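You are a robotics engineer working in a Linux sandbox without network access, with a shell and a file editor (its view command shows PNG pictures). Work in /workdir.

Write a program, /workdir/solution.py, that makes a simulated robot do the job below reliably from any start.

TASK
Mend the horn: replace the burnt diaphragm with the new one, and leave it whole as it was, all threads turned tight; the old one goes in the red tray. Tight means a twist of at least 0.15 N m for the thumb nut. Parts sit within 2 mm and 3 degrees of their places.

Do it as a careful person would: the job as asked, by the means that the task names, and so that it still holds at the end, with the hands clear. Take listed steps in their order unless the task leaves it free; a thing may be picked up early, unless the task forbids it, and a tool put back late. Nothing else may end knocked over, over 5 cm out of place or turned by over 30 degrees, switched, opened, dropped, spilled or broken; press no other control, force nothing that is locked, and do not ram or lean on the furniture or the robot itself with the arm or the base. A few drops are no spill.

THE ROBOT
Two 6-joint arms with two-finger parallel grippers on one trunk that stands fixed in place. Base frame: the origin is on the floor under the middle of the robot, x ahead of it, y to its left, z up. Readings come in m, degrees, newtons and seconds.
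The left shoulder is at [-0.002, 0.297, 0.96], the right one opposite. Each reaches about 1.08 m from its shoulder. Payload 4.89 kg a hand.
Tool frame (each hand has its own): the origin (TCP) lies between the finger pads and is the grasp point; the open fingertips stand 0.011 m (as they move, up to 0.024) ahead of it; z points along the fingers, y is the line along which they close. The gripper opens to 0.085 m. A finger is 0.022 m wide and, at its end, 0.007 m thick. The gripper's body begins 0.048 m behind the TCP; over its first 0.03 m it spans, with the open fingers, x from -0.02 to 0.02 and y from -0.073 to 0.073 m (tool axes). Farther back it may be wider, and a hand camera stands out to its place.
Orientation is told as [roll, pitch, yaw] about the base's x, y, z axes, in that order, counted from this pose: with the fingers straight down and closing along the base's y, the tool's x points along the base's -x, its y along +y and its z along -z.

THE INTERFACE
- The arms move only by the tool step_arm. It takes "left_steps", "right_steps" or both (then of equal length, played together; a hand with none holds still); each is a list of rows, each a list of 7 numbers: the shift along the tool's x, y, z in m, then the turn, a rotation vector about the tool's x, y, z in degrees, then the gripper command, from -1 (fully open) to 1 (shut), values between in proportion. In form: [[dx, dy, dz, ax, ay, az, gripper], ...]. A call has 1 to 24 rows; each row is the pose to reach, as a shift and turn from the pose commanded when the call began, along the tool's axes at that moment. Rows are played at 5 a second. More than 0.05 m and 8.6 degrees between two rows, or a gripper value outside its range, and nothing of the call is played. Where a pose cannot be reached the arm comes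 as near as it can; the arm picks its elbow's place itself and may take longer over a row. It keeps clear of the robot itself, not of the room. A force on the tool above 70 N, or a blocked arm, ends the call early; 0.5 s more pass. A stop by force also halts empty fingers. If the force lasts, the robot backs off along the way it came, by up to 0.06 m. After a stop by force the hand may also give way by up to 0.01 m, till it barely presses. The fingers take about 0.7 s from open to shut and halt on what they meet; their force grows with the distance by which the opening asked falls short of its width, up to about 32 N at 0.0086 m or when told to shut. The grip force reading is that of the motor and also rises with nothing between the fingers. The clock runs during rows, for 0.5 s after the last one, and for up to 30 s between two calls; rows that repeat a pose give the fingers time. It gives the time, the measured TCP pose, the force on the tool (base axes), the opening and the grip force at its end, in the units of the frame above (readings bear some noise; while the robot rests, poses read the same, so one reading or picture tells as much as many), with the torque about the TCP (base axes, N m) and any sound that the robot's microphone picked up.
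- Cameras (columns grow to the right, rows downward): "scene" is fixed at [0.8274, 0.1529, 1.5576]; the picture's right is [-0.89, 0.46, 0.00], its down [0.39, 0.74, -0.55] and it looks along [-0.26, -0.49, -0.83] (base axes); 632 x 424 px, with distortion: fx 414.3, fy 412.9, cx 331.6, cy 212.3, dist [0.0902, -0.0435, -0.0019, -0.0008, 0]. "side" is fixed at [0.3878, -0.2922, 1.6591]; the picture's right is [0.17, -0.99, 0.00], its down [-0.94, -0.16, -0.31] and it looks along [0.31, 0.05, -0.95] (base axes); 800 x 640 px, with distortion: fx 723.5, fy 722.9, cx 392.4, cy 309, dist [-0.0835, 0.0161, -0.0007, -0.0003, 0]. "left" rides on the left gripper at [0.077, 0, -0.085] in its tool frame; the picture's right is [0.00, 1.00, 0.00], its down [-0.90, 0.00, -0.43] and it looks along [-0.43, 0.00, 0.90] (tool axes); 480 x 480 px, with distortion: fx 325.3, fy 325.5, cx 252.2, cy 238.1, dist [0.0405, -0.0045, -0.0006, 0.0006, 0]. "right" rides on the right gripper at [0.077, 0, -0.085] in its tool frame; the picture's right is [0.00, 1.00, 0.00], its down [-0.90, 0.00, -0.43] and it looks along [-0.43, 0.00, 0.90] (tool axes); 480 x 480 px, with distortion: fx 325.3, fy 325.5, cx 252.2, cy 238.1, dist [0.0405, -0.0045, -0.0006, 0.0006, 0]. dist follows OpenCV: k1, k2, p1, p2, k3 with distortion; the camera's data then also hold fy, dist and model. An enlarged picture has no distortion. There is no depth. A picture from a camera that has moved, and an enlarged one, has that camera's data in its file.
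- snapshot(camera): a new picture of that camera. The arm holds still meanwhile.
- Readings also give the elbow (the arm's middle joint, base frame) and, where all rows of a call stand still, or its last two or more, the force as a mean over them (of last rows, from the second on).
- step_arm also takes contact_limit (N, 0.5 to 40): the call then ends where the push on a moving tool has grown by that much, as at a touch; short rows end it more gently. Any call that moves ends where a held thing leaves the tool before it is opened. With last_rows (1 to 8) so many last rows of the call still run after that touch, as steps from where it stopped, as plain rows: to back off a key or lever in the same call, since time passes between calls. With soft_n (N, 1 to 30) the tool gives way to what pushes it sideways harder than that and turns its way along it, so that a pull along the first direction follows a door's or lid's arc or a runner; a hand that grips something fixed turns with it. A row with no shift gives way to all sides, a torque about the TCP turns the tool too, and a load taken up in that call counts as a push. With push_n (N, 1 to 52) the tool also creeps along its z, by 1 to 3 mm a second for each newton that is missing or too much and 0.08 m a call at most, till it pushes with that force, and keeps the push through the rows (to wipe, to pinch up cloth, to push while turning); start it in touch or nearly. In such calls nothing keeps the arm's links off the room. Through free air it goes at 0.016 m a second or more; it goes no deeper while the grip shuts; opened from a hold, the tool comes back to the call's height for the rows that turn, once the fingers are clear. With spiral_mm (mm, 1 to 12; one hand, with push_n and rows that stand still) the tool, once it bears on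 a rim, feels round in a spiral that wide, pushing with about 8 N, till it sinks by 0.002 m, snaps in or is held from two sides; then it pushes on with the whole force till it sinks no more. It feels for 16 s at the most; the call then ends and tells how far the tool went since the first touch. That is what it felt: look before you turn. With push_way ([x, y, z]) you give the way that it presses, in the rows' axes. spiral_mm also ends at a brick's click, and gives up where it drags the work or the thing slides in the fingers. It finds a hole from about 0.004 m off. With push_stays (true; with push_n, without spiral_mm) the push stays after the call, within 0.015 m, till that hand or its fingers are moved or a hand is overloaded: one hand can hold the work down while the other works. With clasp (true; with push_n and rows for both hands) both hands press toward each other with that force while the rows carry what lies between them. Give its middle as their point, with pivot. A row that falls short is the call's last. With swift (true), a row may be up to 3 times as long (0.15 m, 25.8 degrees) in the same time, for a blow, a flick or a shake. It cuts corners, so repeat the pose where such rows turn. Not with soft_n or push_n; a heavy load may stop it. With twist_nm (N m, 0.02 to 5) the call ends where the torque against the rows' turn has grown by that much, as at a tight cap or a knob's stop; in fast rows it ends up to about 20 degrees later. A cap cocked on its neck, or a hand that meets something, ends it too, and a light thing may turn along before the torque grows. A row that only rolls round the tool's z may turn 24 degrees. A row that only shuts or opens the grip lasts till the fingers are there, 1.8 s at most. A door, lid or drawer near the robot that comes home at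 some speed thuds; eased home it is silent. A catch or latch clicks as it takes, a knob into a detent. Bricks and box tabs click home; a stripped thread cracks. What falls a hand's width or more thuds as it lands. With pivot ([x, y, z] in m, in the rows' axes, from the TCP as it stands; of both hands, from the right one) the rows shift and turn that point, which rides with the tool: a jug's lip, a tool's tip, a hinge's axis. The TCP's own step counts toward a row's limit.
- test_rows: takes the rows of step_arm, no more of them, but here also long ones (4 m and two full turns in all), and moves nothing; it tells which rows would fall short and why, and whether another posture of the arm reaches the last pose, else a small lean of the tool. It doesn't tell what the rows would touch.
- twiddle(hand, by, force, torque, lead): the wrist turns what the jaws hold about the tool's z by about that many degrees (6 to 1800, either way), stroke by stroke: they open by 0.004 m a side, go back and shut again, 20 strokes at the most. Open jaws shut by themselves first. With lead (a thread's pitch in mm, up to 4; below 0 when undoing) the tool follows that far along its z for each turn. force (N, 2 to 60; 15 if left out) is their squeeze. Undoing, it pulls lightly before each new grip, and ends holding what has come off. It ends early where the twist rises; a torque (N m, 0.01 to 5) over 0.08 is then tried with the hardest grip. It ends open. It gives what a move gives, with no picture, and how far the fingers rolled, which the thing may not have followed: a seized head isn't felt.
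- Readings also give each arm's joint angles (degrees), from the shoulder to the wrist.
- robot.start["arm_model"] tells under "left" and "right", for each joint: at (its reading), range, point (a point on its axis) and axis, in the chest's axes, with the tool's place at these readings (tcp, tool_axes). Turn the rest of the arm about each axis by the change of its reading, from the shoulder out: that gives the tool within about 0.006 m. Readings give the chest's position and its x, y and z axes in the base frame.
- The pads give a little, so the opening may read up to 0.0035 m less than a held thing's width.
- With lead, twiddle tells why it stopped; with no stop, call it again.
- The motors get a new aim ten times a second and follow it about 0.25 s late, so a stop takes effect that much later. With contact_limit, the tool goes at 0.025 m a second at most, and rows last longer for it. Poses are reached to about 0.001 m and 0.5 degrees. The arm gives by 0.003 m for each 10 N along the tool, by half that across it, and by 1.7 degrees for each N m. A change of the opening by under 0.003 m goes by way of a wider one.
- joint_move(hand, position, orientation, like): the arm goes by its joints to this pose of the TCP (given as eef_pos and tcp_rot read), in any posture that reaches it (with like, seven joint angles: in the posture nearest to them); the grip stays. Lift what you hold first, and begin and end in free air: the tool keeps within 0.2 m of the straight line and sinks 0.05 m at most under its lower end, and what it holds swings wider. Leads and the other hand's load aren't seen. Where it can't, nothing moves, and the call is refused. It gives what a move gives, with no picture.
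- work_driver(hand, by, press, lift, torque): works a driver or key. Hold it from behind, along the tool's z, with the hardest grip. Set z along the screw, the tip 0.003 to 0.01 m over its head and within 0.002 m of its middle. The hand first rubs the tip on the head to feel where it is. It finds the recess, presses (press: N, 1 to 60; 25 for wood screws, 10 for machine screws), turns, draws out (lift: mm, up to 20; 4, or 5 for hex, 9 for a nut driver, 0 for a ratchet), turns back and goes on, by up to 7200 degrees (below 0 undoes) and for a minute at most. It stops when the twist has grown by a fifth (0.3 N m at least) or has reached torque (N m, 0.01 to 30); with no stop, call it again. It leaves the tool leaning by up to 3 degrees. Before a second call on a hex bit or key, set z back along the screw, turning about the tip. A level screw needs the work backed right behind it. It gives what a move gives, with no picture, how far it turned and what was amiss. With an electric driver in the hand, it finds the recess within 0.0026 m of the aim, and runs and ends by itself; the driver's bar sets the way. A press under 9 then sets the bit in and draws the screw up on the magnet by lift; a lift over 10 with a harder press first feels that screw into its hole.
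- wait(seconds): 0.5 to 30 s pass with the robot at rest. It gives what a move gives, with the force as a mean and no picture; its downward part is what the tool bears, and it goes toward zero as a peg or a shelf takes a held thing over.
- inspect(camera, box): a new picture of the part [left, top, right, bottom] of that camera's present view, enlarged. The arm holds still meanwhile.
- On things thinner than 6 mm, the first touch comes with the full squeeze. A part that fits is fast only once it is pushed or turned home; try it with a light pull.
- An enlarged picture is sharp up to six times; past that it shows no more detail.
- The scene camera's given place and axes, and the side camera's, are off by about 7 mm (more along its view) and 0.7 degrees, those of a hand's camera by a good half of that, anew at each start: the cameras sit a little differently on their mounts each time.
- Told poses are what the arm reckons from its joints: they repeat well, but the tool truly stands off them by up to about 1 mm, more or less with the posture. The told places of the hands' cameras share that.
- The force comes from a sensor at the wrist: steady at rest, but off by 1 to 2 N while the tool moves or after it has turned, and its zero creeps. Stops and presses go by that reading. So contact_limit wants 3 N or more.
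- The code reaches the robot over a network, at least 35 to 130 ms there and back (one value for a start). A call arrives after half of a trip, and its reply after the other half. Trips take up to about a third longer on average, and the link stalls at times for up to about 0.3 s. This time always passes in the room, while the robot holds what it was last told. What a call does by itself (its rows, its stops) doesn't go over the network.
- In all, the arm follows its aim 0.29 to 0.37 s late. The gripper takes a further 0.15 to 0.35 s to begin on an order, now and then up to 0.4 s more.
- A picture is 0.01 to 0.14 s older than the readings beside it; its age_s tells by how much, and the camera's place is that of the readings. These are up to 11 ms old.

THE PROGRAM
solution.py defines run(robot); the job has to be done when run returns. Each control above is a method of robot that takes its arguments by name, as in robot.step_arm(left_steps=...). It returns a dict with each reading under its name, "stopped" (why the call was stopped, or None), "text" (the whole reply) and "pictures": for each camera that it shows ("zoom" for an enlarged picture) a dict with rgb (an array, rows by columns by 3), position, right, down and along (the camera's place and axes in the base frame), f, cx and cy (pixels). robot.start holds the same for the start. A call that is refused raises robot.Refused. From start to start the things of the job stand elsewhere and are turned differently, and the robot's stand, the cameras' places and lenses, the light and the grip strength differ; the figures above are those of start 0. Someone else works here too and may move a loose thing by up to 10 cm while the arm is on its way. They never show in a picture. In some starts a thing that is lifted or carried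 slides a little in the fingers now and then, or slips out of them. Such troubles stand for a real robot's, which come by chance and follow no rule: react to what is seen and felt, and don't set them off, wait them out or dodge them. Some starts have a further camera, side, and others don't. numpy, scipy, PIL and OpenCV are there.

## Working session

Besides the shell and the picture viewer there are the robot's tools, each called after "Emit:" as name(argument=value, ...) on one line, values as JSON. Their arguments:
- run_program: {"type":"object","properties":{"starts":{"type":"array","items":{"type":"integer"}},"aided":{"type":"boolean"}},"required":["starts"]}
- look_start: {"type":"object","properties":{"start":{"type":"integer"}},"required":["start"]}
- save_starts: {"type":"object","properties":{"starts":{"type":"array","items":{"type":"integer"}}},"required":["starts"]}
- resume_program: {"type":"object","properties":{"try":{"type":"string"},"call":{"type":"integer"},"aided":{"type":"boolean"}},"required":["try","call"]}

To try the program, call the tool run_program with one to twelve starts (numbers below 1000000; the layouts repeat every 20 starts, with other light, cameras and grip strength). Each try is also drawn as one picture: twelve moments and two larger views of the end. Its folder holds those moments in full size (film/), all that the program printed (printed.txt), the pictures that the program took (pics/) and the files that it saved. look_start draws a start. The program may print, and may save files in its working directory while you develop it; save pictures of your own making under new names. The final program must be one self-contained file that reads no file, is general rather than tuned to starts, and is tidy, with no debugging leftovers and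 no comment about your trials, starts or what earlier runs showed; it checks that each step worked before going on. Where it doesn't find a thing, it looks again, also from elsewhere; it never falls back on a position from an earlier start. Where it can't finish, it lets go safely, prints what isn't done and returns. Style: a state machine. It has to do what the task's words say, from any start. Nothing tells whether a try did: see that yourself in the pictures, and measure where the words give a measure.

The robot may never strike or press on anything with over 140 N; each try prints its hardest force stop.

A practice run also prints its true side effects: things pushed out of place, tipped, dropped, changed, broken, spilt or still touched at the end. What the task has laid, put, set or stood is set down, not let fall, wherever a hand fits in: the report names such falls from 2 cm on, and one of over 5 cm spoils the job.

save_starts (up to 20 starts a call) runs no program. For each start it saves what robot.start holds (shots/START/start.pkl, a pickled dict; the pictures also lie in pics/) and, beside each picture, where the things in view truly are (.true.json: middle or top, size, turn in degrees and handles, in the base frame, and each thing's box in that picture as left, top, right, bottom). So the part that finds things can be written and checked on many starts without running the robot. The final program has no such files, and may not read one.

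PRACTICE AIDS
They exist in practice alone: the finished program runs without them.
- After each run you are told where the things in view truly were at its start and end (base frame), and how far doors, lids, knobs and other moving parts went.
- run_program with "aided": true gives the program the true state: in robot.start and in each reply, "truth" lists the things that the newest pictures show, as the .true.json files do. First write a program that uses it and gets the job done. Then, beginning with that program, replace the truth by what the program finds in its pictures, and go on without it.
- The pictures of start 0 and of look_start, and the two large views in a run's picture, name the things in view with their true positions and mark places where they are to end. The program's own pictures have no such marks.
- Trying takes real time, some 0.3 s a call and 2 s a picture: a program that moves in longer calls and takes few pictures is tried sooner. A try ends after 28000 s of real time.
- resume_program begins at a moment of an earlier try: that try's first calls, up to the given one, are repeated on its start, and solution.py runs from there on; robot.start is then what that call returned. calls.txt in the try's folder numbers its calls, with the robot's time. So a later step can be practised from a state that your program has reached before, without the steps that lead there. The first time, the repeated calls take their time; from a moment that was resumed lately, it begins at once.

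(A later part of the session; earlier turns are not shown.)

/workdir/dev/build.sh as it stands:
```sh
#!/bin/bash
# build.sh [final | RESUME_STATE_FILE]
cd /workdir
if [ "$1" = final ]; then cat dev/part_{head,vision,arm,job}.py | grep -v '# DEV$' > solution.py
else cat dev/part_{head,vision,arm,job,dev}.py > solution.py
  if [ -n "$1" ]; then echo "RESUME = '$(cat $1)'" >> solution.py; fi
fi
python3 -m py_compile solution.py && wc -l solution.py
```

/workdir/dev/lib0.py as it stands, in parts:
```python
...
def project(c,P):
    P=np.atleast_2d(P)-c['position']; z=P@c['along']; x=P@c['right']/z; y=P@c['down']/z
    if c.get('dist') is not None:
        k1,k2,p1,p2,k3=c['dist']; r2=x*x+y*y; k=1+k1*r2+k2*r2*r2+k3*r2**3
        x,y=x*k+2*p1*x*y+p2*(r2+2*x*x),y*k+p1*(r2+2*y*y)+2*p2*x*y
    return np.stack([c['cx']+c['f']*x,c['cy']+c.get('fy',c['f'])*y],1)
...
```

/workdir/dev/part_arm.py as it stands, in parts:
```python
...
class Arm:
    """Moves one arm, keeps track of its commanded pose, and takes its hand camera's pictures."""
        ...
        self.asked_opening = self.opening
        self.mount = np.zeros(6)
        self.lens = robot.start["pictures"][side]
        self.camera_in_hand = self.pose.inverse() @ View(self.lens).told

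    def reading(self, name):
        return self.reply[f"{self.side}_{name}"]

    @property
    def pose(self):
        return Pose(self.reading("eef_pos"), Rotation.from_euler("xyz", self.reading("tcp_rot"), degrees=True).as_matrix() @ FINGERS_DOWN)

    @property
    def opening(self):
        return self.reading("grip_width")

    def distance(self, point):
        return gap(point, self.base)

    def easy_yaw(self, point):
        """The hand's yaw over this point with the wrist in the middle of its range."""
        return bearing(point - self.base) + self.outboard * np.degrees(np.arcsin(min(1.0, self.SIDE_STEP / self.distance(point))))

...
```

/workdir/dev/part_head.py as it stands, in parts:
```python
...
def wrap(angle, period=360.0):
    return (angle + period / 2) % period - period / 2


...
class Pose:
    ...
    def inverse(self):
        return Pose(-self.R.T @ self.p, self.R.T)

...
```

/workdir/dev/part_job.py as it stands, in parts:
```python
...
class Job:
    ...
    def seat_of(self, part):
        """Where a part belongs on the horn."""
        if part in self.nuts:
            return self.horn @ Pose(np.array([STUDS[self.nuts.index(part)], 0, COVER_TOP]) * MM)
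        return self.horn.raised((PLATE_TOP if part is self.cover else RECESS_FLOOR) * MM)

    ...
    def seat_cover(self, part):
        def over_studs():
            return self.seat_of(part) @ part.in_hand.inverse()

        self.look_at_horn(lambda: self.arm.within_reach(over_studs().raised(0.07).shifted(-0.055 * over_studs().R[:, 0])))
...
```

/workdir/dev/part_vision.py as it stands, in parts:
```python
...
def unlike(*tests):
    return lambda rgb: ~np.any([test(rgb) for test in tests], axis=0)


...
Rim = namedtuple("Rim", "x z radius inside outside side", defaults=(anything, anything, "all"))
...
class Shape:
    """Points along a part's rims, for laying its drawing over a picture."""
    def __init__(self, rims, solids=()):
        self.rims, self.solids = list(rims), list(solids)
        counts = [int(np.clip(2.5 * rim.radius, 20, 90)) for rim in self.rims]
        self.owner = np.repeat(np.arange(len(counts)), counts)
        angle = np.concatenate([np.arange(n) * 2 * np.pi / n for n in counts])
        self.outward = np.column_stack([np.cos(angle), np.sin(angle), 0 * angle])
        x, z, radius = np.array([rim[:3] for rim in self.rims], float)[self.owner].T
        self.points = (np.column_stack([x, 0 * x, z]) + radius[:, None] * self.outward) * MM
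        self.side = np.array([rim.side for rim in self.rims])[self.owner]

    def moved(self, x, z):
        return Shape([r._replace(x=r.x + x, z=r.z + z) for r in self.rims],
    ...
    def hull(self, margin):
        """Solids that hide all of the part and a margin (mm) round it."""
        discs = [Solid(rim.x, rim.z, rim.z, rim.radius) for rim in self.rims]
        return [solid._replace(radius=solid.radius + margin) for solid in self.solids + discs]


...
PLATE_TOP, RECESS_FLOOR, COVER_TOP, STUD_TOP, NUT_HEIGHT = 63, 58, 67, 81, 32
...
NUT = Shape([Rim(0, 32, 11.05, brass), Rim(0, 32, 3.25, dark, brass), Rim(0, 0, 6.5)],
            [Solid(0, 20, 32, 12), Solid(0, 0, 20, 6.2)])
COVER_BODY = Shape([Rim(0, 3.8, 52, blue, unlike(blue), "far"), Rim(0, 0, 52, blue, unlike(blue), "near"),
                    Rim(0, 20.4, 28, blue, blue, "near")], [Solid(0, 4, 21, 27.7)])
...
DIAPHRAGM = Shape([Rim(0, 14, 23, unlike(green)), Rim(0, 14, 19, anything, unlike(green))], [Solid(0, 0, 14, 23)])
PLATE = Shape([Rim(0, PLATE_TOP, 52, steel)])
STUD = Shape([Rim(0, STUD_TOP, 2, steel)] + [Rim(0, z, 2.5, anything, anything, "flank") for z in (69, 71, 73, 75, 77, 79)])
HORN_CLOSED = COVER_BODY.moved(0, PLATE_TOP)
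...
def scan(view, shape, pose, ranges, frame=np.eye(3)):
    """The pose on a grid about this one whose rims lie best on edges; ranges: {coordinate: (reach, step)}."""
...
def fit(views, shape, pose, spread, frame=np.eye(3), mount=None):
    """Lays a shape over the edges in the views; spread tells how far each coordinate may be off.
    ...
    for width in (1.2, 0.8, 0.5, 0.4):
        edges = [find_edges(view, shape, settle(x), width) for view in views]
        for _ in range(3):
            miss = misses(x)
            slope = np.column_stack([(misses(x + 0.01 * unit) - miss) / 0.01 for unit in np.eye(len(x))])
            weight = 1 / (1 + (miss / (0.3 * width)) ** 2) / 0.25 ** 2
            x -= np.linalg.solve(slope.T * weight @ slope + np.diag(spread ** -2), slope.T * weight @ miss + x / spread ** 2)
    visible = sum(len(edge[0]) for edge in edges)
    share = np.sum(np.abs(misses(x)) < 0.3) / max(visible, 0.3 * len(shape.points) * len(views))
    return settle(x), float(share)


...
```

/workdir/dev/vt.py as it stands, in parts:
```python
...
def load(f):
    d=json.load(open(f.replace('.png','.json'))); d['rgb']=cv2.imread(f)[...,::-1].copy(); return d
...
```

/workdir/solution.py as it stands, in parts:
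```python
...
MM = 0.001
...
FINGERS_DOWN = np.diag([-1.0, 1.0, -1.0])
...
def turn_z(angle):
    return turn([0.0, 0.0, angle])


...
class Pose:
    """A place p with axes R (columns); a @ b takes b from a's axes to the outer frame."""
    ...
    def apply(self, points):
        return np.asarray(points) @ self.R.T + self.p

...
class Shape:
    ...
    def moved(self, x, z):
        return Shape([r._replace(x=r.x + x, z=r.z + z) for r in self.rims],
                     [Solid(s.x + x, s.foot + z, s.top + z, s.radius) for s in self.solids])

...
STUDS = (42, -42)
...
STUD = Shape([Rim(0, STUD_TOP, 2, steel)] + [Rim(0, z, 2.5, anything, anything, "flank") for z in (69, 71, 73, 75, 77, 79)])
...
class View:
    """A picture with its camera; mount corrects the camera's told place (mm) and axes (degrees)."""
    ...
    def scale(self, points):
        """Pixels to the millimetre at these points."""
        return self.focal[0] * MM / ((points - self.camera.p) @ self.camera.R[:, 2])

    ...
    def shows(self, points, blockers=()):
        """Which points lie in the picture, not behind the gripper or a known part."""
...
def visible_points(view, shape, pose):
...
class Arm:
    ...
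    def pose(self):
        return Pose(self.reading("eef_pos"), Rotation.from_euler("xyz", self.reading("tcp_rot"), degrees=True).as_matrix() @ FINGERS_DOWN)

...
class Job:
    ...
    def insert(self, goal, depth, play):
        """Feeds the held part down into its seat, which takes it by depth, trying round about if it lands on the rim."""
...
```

View /workdir/pics/m.png

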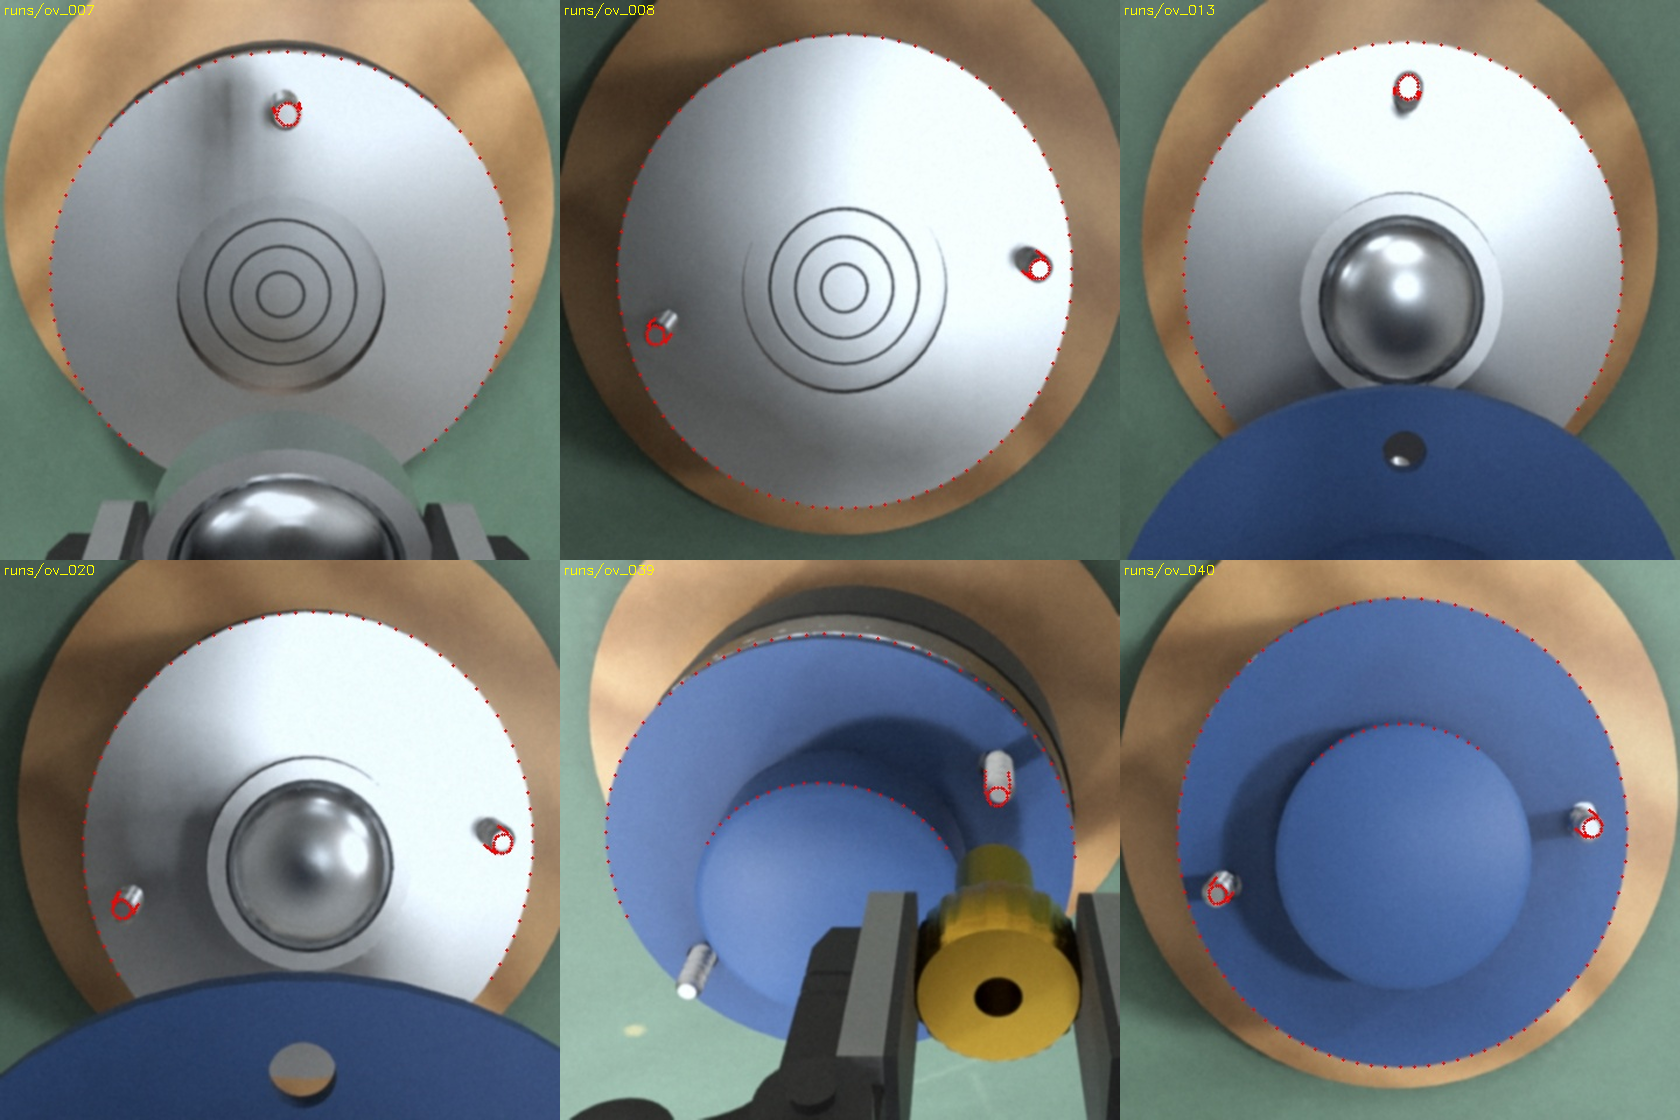

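```bash
cd /workdir; cat dev/vt.py; grep -n "spiral" -r runs/00[2-8]*/solution.py runs/00[2-8]*/printed.txt dev/lib0.py | cut -c1-260 | head -20
cat > dev/crop.py <<'E'
import sys,pickle,cv2,numpy as np
sys.path.insert(0,'/workdir/dev')
from vt import *
def loadview(f):
    d=pickle.load(open(f,'rb')); v=View.__new__(View)
    v.rgb=cv2.imdecode(d['jpg'],1).astype(np.float32); v.camera=v.told=Pose(*d['cam']); v.focal=d['focal']; v.centre=d['centre']; v.dist=d['dist']
    v.tool=Pose(*d['tool']) if d['tool'] else None; v.opening=d['opening']; v.blockers=[]; v.what=d['what']; v.poses=[Pose(*p) for p in d['poses']]
    return v
def crop(v,shape,pose,point,half_mm=9,size=300):
    c=v.project(point); h=half_mm*float(v.scale(point)); k=size/(2*h)
    M=np.array([[k,0,-k*(c[0]-h)],[0,k,-k*(c[1]-h)]]); im=cv2.warpAffine(v.rgb[...,::-1].astype(np.uint8),M,(size,size),flags=cv2.INTER_CUBIC)
    for u in v.project(pose.apply(shape.points[visible_points(v,shape,pose)])):
        q=M@[*u,1]; cv2.circle(im,(int(round(q[0])),int(round(q[1]))),1,(0,0,255),-1)
    return im
E
cat > dev/t2.py <<'E'
from crop import *
ims=[]
for n in (7,8,9,13,14,20,28,35,37,39,40,41,42):
    v=loadview('/workdir/runs/011_start0/view_%03d.pkl'%n); p=v.poses[0]; p=Pose(p.p,turn_z(-72.85))
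    for x in STUDS:
        pt=p.apply(np.array([x,0,76])*MM)
        if v.shows(pt[None])[0] and len(ims)<24:
            im=crop(v,STUD.moved(x,0),p,pt); cv2.putText(im,str(n),(3,14),0,0.5,(0,255,255)); ims.append(im)
while len(ims)%6: ims.append(ims[0]*0)
cv2.imwrite('/workdir/pics/m.png',np.vstack([np.hstack(ims[i:i+6]) for i in range(0,len(ims),6)]))
E
cd dev; python3 t2.py
```

```text
import json, glob, pickle, time
for _p in ('head','vision'): exec(open(f'/workdir/dev/part_{_p}.py').read())
def load(f):
    d=json.load(open(f.replace('.png','.json'))); d['rgb']=cv2.imread(f)[...,::-1].copy(); return d
def overlay(view,*pairs):
    im=view.rgb[...,::-1].astype(np.uint8).copy()
    for shape,pose in pairs:
        w=visible_points(view,shape,pose)
        for u in view.project(pose.apply(shape.points[w])): cv2.circle(im,(int(round(u[0])),int(round(u[1]))),1,(0,0,255),-1)
    return im
runs/007_start0/solution.py:71:        a.last=robot.step_arm(right_steps=[[0,0,0,0,0,0,1]]*3,push_n=8,spiral_mm=4); brief(a.last); a.sync()
```

View /workdir/pics/m.png

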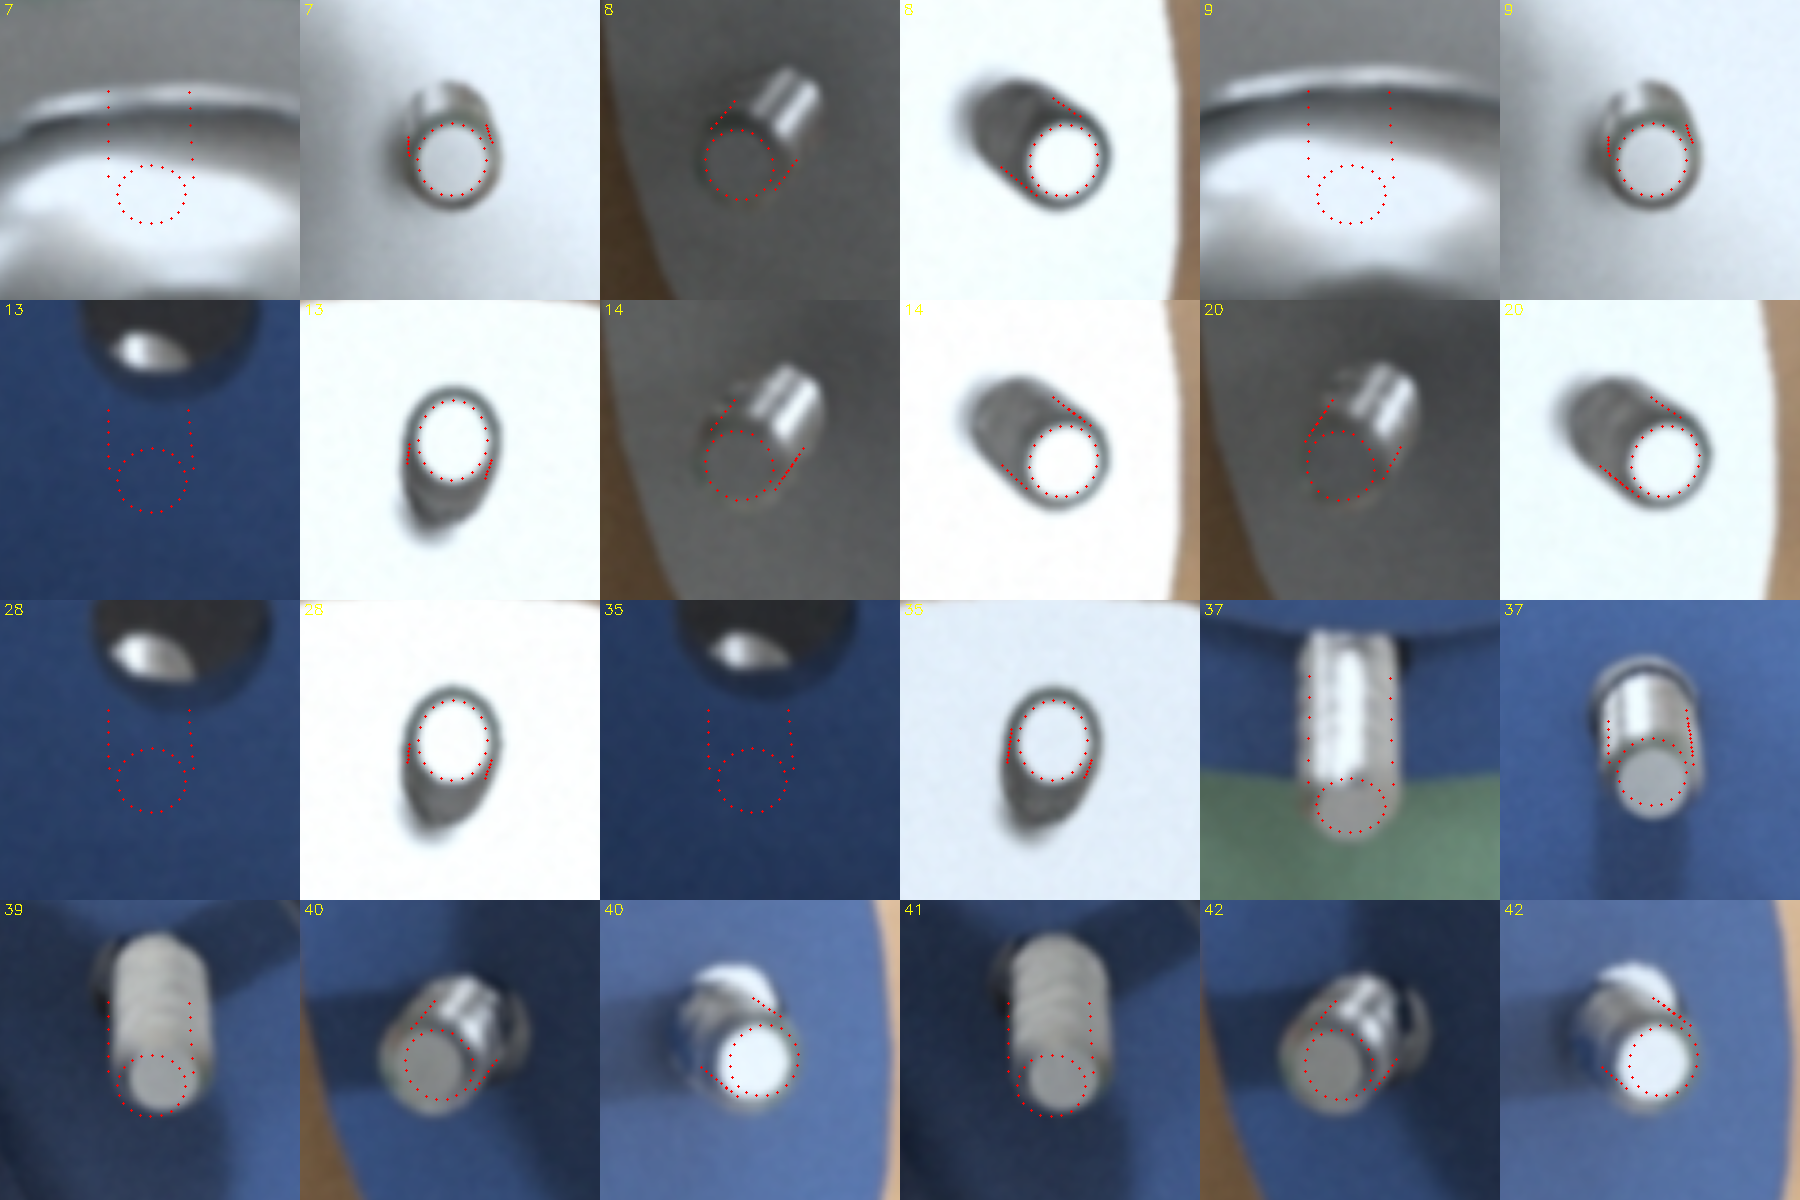

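```bash
cd /workdir; python3 - <<'E'
p='dev/part_vision.py'; s=open(p).read()
s=s.replace('''STUD = Shape([Rim(0, STUD_TOP, 2, steel)] + [Rim(0, z, 2.5, anything, anything, "flank") for z in (69, 71, 73, 75, 77, 79)])''',
'''STUD = Shape([Rim(0, STUD_TOP, 2.05, steel), Rim(0, 79.6, 3, unlike(blue), anything, "far")]
             + [Rim(0, z, 3, unlike(blue), anything, "flank") for z in (69, 71, 73, 75, 77, 79)])''')
s=s.replace('''        self.side = np.array([rim.side for rim in self.rims])[self.owner]
''','''        self.side = np.array([rim.side for rim in self.rims])[self.owner]
        self.in_sight = sum({"all": 1.0, "near": 0.5, "far": 0.5, "flank": 0.13}[side] for side in self.side)
''')
s=s.replace("max(visible, 0.3 * len(shape.points) * len(views))","max(visible, 0.35 * shape.in_sight * len(views))")
open(p,'w').write(s)
E
cat > dev/t2.py <<'E'
from crop import *
ims=[]
posts=STUD.moved(42,0)+STUD.moved(-42,0)
for n in (3,7,8,9,13,14,16,18,20,23,28,29,35,37,39,40,41,42,47,48):
    v=loadview('/workdir/runs/011_start0/view_%03d.pkl'%n); p=v.poses[0]
    if n in (7,9): v.blockers=[(v.tool@Pose([0,0,.0286],FINGERS_DOWN),DIAPHRAGM.hull(2.5))]
    if 12<n<36: v.blockers=[(v.tool@Pose([0,0,.027],FINGERS_DOWN),COVER_BODY.hull(2.5))]
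    if n>38: v.blockers=[(v.tool@Pose([0,0,.044],FINGERS_DOWN),NUT.hull(2.5))]
    body=PLATE if n<37 else HORN_CLOSED
    pose,share=fit([v],body,p,[2,2,.2,0,0,0]); pose=scan(v,posts,pose,{5:(8,.4)}); pose,_=fit([v],body+posts,pose,[1,1,.2,0,0,1])
    q,ps=fit([v],posts,pose,[.5,.5,0,0,0,.5])
    print(n,(pose.p/MM).round(2),round(pose.yaw,2),round(share,2),round(ps,2),[(q.apply(np.array([x,0,0])*MM)/MM).round(1)[:2] for x in STUDS])
    for x in STUDS:
        pt=p.apply(np.array([x,0,76])*MM)
        if v.shows(pt[None])[0] and len(ims)<24 and n not in (16,18,23,28):
            im=crop(v,STUD.moved(x,0),q,pt); cv2.putText(im,str(n),(3,14),0,0.5,(0,255,255)); ims.append(im)
while len(ims)%6: ims.append(ims[0]*0)
cv2.imwrite('/workdir/pics/m.png',np.vstack([np.hstack(ims[i:i+6]) for i in range(0,len(ims),6)]))
E
cd dev; python3 t2.py; sed -n 55,80p ../runs/007_start0/solution.py; grep -n -i -B2 -A6 "felt\|sank\|since the first" ../runs/007_start0/printed.txt | cut -c1-400 | head -40
```

```text
3 [ 688.31 -217.18  720.41] -72.95 0.97 0.91 [array([ 700.6, -257.4]), array([ 676. , -177.1])]
7 [ 688.4  -216.79  720.62] -72.86 0.99 0.86 [array([ 700.8, -257. ]), array([ 676.1, -176.7])]
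8 [ 688.11 -217.24  720.47] -72.87 1.0 0.82 [array([ 700.5, -257.4]), array([ 675.7, -177.1])]
9 [ 688.39 -217.17  720.65] -72.85 0.99 0.88 [array([ 700.8, -257.4]), array([ 676. , -177.1])]
13 [ 688.29 -216.85  720.84] -72.89 1.0 1.0 [array([ 700.7, -257. ]), array([ 676. , -176.8])]
14 [ 687.97 -217.18  720.57] -72.89 1.0 0.89 [array([ 700.4, -257.3]), array([ 675.6, -177.1])]
16 [ 688.1  -216.89  720.63] -72.84 1.0 0.88 [array([ 700.5, -257. ]), array([ 675.7, -176.7])]
18 [ 687.93 -217.2   720.51] -72.89 1.0 0.85 [array([ 700.3, -257.3]), array([ 675.6, -177.1])]
20 [ 687.67 -217.14  720.5 ] -72.84 1.0 0.84 [array([ 700.1, -257.3]), array([ 675.3, -177. ])]
23 [ 687.86 -217.15  720.63] -72.84 1.0 0.8 [array([ 700.3, -257.3]), array([ 675.5, -177. ])]
28 [ 688.26 -216.98  720.76] -72.9 1.0 1.0 [array([ 700.6, -257.2]), array([ 675.9, -176.9])]
29 [ 687.96 -217.16  720.66] -72.93 1.0 0.85 [array([ 700.3, -257.3]), array([ 675.6, -177. ])]
35 [ 688.17 -217.11  720.68] -72.88 1.0 1.0 [array([ 700.5, -257.3]), array([ 675.8, -177. ])]
37 [ 688.2  -216.63  720.56] -72.9 0.97 0.82 [array([ 700.7, -257.4]), array([ 676.1, -177.1])]
39 [ 688.11 -216.56  721.01] -73.42 0.96 0.86 [array([ 700.7, -257.4]), array([ 676.5, -177. ])]
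40 [ 687.54 -216.33  720.66] -73.47 1.0 0.82 [array([ 700.1, -257.1]), array([ 675.4, -176.8])]
41 [ 688.03 -216.47  720.92] -73.0 0.92 0.81 [array([ 700.6, -257.4]), array([ 676. , -177.1])]
42 [ 687.79 -216.45  720.46] -73.45 1.0 0.85 [array([ 700.4, -257.2]), array([ 675.7, -176.9])]
47 [ 688.   -216.37  721.  ] -73.45 0.91 0.83 [array([ 700.6, -257.3]), array([ 676.4, -176.8])]
48 [ 687.99 -216.27  720.54] -71.95 0.99 0.59 [array([ 700.6, -257.1]), array([ 675.3, -177. ])]
    for k in range(3):
        a.sync()
        if np.linalg.norm(a.p-p)<0.0003 and Rot.from_matrix(a.R.T@R).magnitude()<0.003: break
        a.go(p,R,hold=1)
    a.sync(); a.R=R
def s1(a,tag=''):
    l=a.last;h=a.h
    print(tag,l['t'],l[h+'_eef_pos'],l[h+'_tcp_rot'],'F',l[h+'_ft_force'],'T',l[h+'_ft_torque'],'w',l[h+'_grip_width'],(l['stopped'] or '')[:70],[(k,l[k]) for k in l if k not in a.r.start and 'mean' not in k and 'allow' not in k and k!='pictures'])
def run(robot):
    a=Arm(robot,'right'); a.g=1
    H=np.array([0.688,-0.218]); R=rot([0,0,-73])
    c=np.array([0.6881+0.0007,-0.2177+0.0028])
    for d in [(0,0),(0.001,0),(-0.001,0),(0,0.001),(0,-0.001),(0.002,0),(-0.002,0),(0,0.002),(0,-0.002),(0,0)]:
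        exact(a,[*(c+d),0.816],R)
        a.go([*(c+d),0.803],step=0.001,contact_limit=4); s1(a,str(d))
    if a.p[2]>0.809:
        a.last=robot.step_arm(right_steps=[[0,0,0,0,0,0,1]]*3,push_n=8,spiral_mm=4); brief(a.last); a.sync()
    a.go(g=G(0.06),hold=3); a.go([*H,0.85])
    look(robot,[*H,0.79],115,'new diaphragm')
    C=np.array([0.6002,-0.0803]); R=rot([0,0,-73])
    a.go([*H,0.87]); a.go([*C,0.87]); exact(a,[*C,0.80],R,g=G(0.072))
    look(robot,[*C,0.73],115,'back cover')
    exact(a,[*C,0.749]); a.go(g=1,hold=3); s1(a,'cover')
    a.go([*C,0.86]); c=np.array([0.6878,-0.2183]); exact(a,[*c,0.835],R)
    look(robot,[*H,0.80],150,'back cover')
    for d in [(0,0),(0.001,0),(-0.001,0),(0,0.001),(0,-0.001),(0.002,0),(-0.002,0),(0,0.002),(0,-0.002),(0,0)]:
9-(0, -0.002) 628.7 [0.6892, -0.2172, 0.8132] [0.0, 0.0, -72.8] F [0.5, 0.0, 0.4] T [0.05, 0.06, 0.03] w 0.0455 stopped in row 7 (right hand): the force on the tool changed by as muc [('stopped in row 7 (right hand)', "the force on the tool changed by as much as was asked; the commanded pose now lies on the row's line, as far along as the tool got")]
10-(0, 0) 635.1 [0.6889, -0.2149, 0.8125] [0.0, 0.0, -72.8] F [-1.2, -0.4, 0.8] T [0.05, -0.1, 0.02] w 0.0455 stopped in row 7 (right hand): the force on the tool changed by as muc [('stopped in row 7 (right hand)', "the force on the tool changed by as much as was asked; the commanded pose now lies on the row's line, as far along as the tool got")]
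11:   >> t: 642.6 | right_eef_pos: [0.6887, -0.2139, 0.808] | right_tcp_rot: [-0.2, -0.2, -71.5] | right_ft_force: [-0.9, 0.6, 0.9] | right_ft_torque: [-0.03, -0.17, 0.03] | right_grip_width: 0.0455 | right_finger_force: 31.8 | the right tool went since the first touch: [-0.0003, 0.001, -0.004] | stopped in row 3 (right hand): it sank and bears again, or is held from two sides; the commanded pose 
12-       new diaphragm [0.689, -0.217, 0.787] [0.046, 0.046, 0.019] -43.0 0 [0.778, 0.797]
13-       back cover [0.601, -0.08, 0.731] [0.102, 0.102, 0.022] -73.0 0 [0.72, 0.742]
14-cover 660.1 [0.6, -0.0797, 0.7497] [-0.4, 0.0, -72.7] F [-0.7, 0.9, 1.0] T [-0.17, -0.05, 0.02] w 0.056  []
15-       back cover [0.687, -0.22, 0.816] [0.102, 0.102, 0.022] -73.0 0 [0.804, 0.827]
16-(0, 0) 672.9 [0.6873, -0.2186, 0.8308] [-0.2, -0.1, -72.8] F [-0.3, -0.4, 1.1] T [0.07, -0.05, 0.01] w 0.056 stopped in row 6 (right hand): the force on the tool changed by as muc [('stopped in row 6 (right hand)', "the force on the tool changed by as much as was asked; the commanded pose now lies on the row's line, as far along as the tool got")]
17-(0.001, 0) 679.2 [0.689, -0.2176, 0.8304] [0.3, -0.1, -73.2] F [0.8, -0.3, -0.8] T [0.03, 0.11, 0.01] w 0.056 stopped in row 7 (right hand): the force on the tool changed by as muc [('stopped in row 7 (right hand)', "the force on the tool changed by as much as was asked; the commanded pose now lies on the row's line, as far along as the tool got")]
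```

View /workdir/pics/m.png

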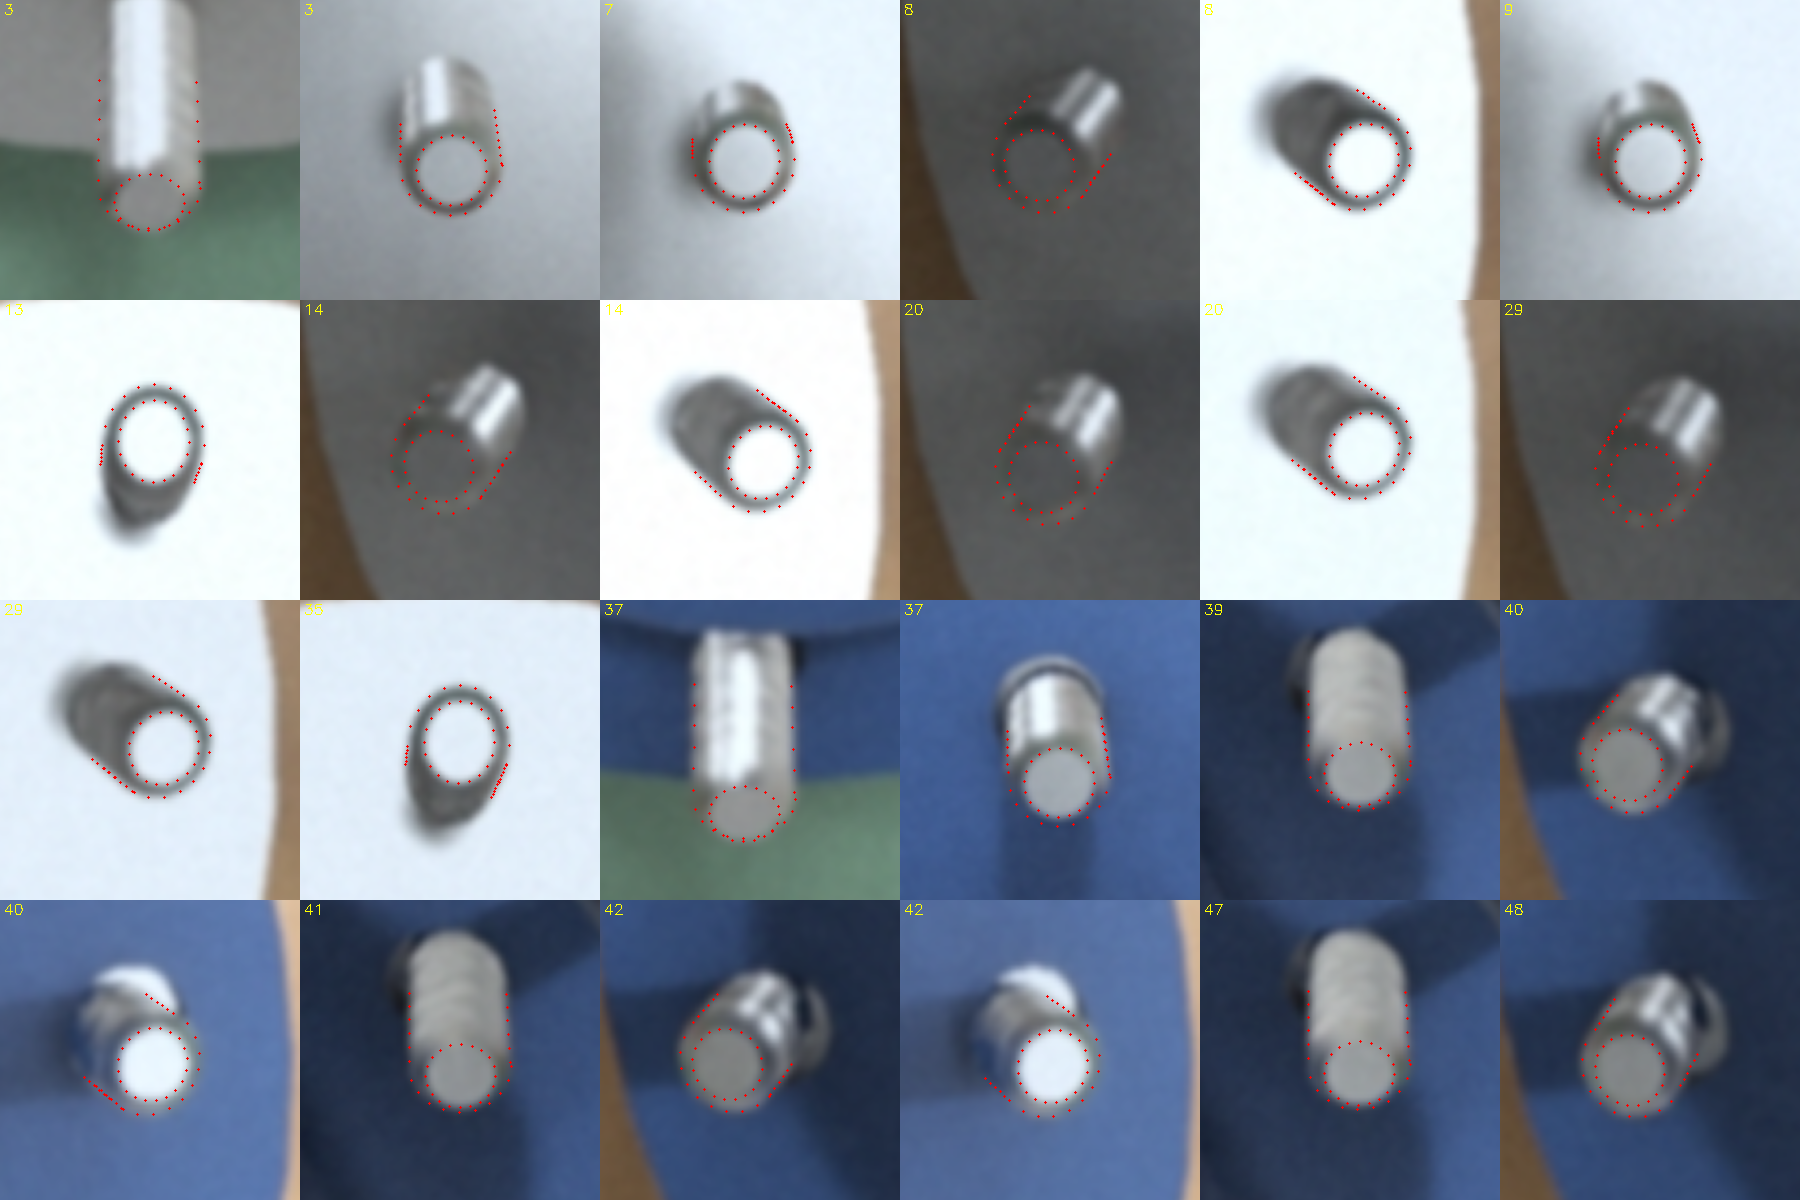

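```bash
cd /workdir; python3 - <<'E'
p='dev/part_job.py'; s=open(p).read()
s=s.replace('''            return self.seat_of(part) @ part.in_hand.inverse()
''','''            poses = [self.seat_of(part) @ Pose(np.zeros(3), turn_z(angle)) @ part.in_hand.inverse() for angle in (0, 180)]
            return next(pose for pose in poses if abs(self.arm.roll_at(pose)) < Arm.ROLL_RANGE - 15)
''')
open(p,'w').write(s)
p='dev/part_arm.py'; s=open(p).read()
s=s.replace('''    @property
    def roll(self):
        """The hand's yaw counted from the middle of the wrist's range."""
        return wrap(Pose(self.aim.p, self.aim.R @ FINGERS_DOWN).yaw - self.easy_yaw(self.aim.p))
''','''    def roll_at(self, pose):
        """The hand's yaw counted from the middle of the wrist's range."""
        return wrap(Pose(pose.p, pose.R @ FINGERS_DOWN).yaw - self.easy_yaw(pose.p))

    @property
    def roll(self):
        return self.roll_at(self.aim)
''')
open(p,'w').write(s)
E
sed -n '244,252p' runs/011_start0/calls.txt; dev/build.sh runs/011_start0/state_0248.txt
```

```text
244 451.0 s step_arm
245 455.9 s step_arm
246 457.7 s step_arm
247 459.5 s step_arm
248 459.6 s inspect
249 460.8 s step_arm
250 464.2 s step_arm
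251 465.7 s step_arm
252 465.8 s inspect
1357 solution.py
```

Emit:
resume_program(try="011_start0", call=248)

```text
start 0: the program ran to its end; ended at 707 s after 107 calls; force stops 0; side effects: none; picture: runs/012_start0/film.png
truly, at the start (base frame, m): horn driver middle [0.688, -0.218, 0.76], turned -73.0 degrees; new diaphragm middle [0.744, -0.06, 0.729], turned 29.0 degrees; back cover middle [0.688, -0.218, 0.794], turned -73.0 degrees; thumb nut middle [0.676, -0.178, 0.803], turned -73.0 degrees; thumb nut middle [0.7, -0.258, 0.803], turned -73.0 degrees; tray top [0.658, -0.492, 0.724], turned -64.0 degrees; electric cross screwdriver middle [0.717, 0.214, 0.879], turned 0.0 degrees; way bar (green end pushed in: it drives in; red: o middle [0.717, 0.209, 0.828], slid to 0.005 (shut -0.005, open 0.005); electric cross screwdriver shaft middle [0.717, 0.215, 0.775], turned to 0.0 degrees (shut 0.0, open 360.0); cross screwdriver middle [0.801, 0.215, 0.821], turned 0.0 degrees; red tray middle [0.658, -0.492, 0.732], turned -64.0 degrees; tool block middle [0.76, 0.215, 0.755], turned 0.0 degrees; woofer screw middle [0.575, 0.309, 0.742], turned -90.0 degrees; dome tweeter middle [0.658, 0.312, 0.734], turned -90.0 degrees
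truly, at the end (base frame, m): horn driver middle [0.688, -0.218, 0.76], turned -73.0 degrees; new diaphragm middle [0.688, -0.217, 0.787], turned -48.0 degrees; back cover middle [0.688, -0.217, 0.794], turned -73.0 degrees; thumb nut middle [0.676, -0.177, 0.803], turned -44.0 degrees; thumb nut middle [0.7, -0.258, 0.803], turned -58.0 degrees; burnt diaphragm middle [0.657, -0.493, 0.733], turned 26.0 degrees; tray top [0.658, -0.492, 0.724], turned -64.0 degrees; leaflet middle [0.964, -0.227, 0.853], turned -100.0 degrees; red tray middle [0.658, -0.492, 0.732], turned -64.0 degrees; bass port middle [0.58, 0.482, 0.746], turned -90.0 degrees; woofer screw middle [0.575, 0.411, 0.742], turned -90.0 degrees; woofer screw middle [0.575, 0.377, 0.742], turned -90.0 degrees; electric cross screwdriver middle [0.717, 0.214, 0.879], turned 0.0 degrees; woofer screw middle [0.575, 0.343, 0.742], turned -90.0 degrees
truly, parts that move: way bar (green end pushed in: it drives in; red: o slides from -5 (shut) to 5 (open) mm: 5 at the start, 5 to 5 on the way, 5 at the end; electric cross screwdriver shaft turns from 0 (shut) to 360 (open) degrees: 0 at the start, 0 to 0 on the way, 0 at the end
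-0.2 y-81.9) 1.00 #3
   touch -0.60 xy off [-0.  -0.1] [0.1, -0.7, 1.1] 
== 14 tighten the first nut t=491.8 calls=265
   nut on stud (700.9 -257.5 793.3|0.0 -0.0 y-73.3) 0.96 off seat [ 0.82 -0.92  5.67] #4
   stroke (701.0 -257.5 836.2|0.2 0.1 y-154.6) [-6.5, -8.9, 2.8] [1.34, -0.78, 0.0] 0.02 False 
   stroke (700.8 -257.5 835.1|0.2 0.1 y-154.9) [-6.4, -8.7, 2.8] [1.34, -0.77, 0.0] 0.02 False 
   stroke (700.7 -257.6 833.9|0.2 0.2 y-155.0) [-6.9, -8.7, 2.4] [1.26, -0.82, 0.01] 0.02 False 
   stroke (700.9 -257.4 833.2|0.0 0.1 y-154.9) [-6.0, -8.2, 2.8] [1.26, -0.72, 0.0] 0.02 False 
   stroke (701.2 -257.4 832.5|0.2 0.3 y-154.7) [-7.3, -8.2, 2.4] [1.27, -0.93, -0.01] 0.02 False 
   stroke (701.1 -257.1 831.4|0.1 0.1 y-132.4) [-5.0, -7.1, 2.8] [1.18, -0.67, -0.14] 0.02 True 
   twists 0.06 [0.03 0.05 0.15 0.13 0.22 0.16 0.17 0.13 0.05 0.03 0.03 0.18] chest axes: [[1.0, 0.0, 0.0], [0.0, 1.0, 0.0], [0.0, 0.0, 1.0]] 
   nut on stud (700.5 -257.0 788.0|0.0 -0.0 y-73.3) 1.00 off seat [ 0.41 -0.4   0.41] #5
== 15 start the second nut t=580.9 calls=299
   measure thumb nut 2 (752.8 -369.2 720.6|0.0 0.0 y68.4) 1.00 #6
   horn (688.1 -216.9 720.5|0.0 -0.0 y-73.2) 0.85 0.81 #7
   stud [-0.06 -0.55 -0.  ] 0.77 
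   hold thumb nut 2 expected (0.0 0.0 44.0|-0.3 -0.0 y-89.7) tight (-0.5 0.8 43.9|-0.3 -0.0 y-89.7) 1.00 free (-0.2 0.8 43.4|-0.2 -0.1 y-89.7) 1.00 #8
   touch -0.60 xy off [-0.1 -0.3] [-1.0, -0.5, -0.4] 
== 16 tighten the second nut t=614.1 calls=317
   nut on stud (676.3 -177.1 793.3|0.0 -0.0 y-73.2) 0.98 off seat [ 0.42 -0.45  5.65] #9
   stroke (675.9 -176.9 836.0|0.0 0.1 y-147.6) [-6.5, -8.6, 3.0] [1.33, -0.82, -0.01] 0.02 False 
   stroke (676.2 -176.7 835.5|-0.2 0.2 y-147.8) [-6.9, -8.0, 6.4] [1.31, -0.96, 0.01] 0.02 False 
   stroke (676.5 -176.8 834.2|-0.1 0.2 y-147.5) [-5.8, -8.6, 3.1] [1.34, -0.8, 0.02] 0.02 False 
   stroke (676.4 -176.8 832.8|-0.1 0.0 y-147.7) [-5.9, -7.7, 2.7] [1.32, -0.62, 0.01] 0.02 False 
   stroke (676.4 -177.0 832.1|0.0 0.0 y-147.6) [-5.7, -9.2, 2.7] [1.51, -0.63, 0.0] 0.02 False 
   stroke (676.1 -176.8 831.0|-0.2 -0.2 y-124.0) [-6.2, -8.0, 2.2] [1.26, -0.78, -0.06] 0.02 True 
   twists 0.01 [0.07 0.08 0.12 0.16 0.13 0.07 0.12 0.14 0.17 0.21 0.23 0.24] chest axes: [[1.0, 0.0, 0.0], [0.0, 1.0, 0.0], [0.0, 0.0, 1.0]] 
   nut on stud (675.9 -176.6 787.9|0.0 -0.0 y-73.2) 1.00 off seat [0.   0.11 0.28] #10
== 17 look the horn over t=701.7 calls=351
   horn (688.3 -216.8 720.6|0.0 -0.0 y-73.0) 0.76 0.90 #11
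The horn is mended.
```

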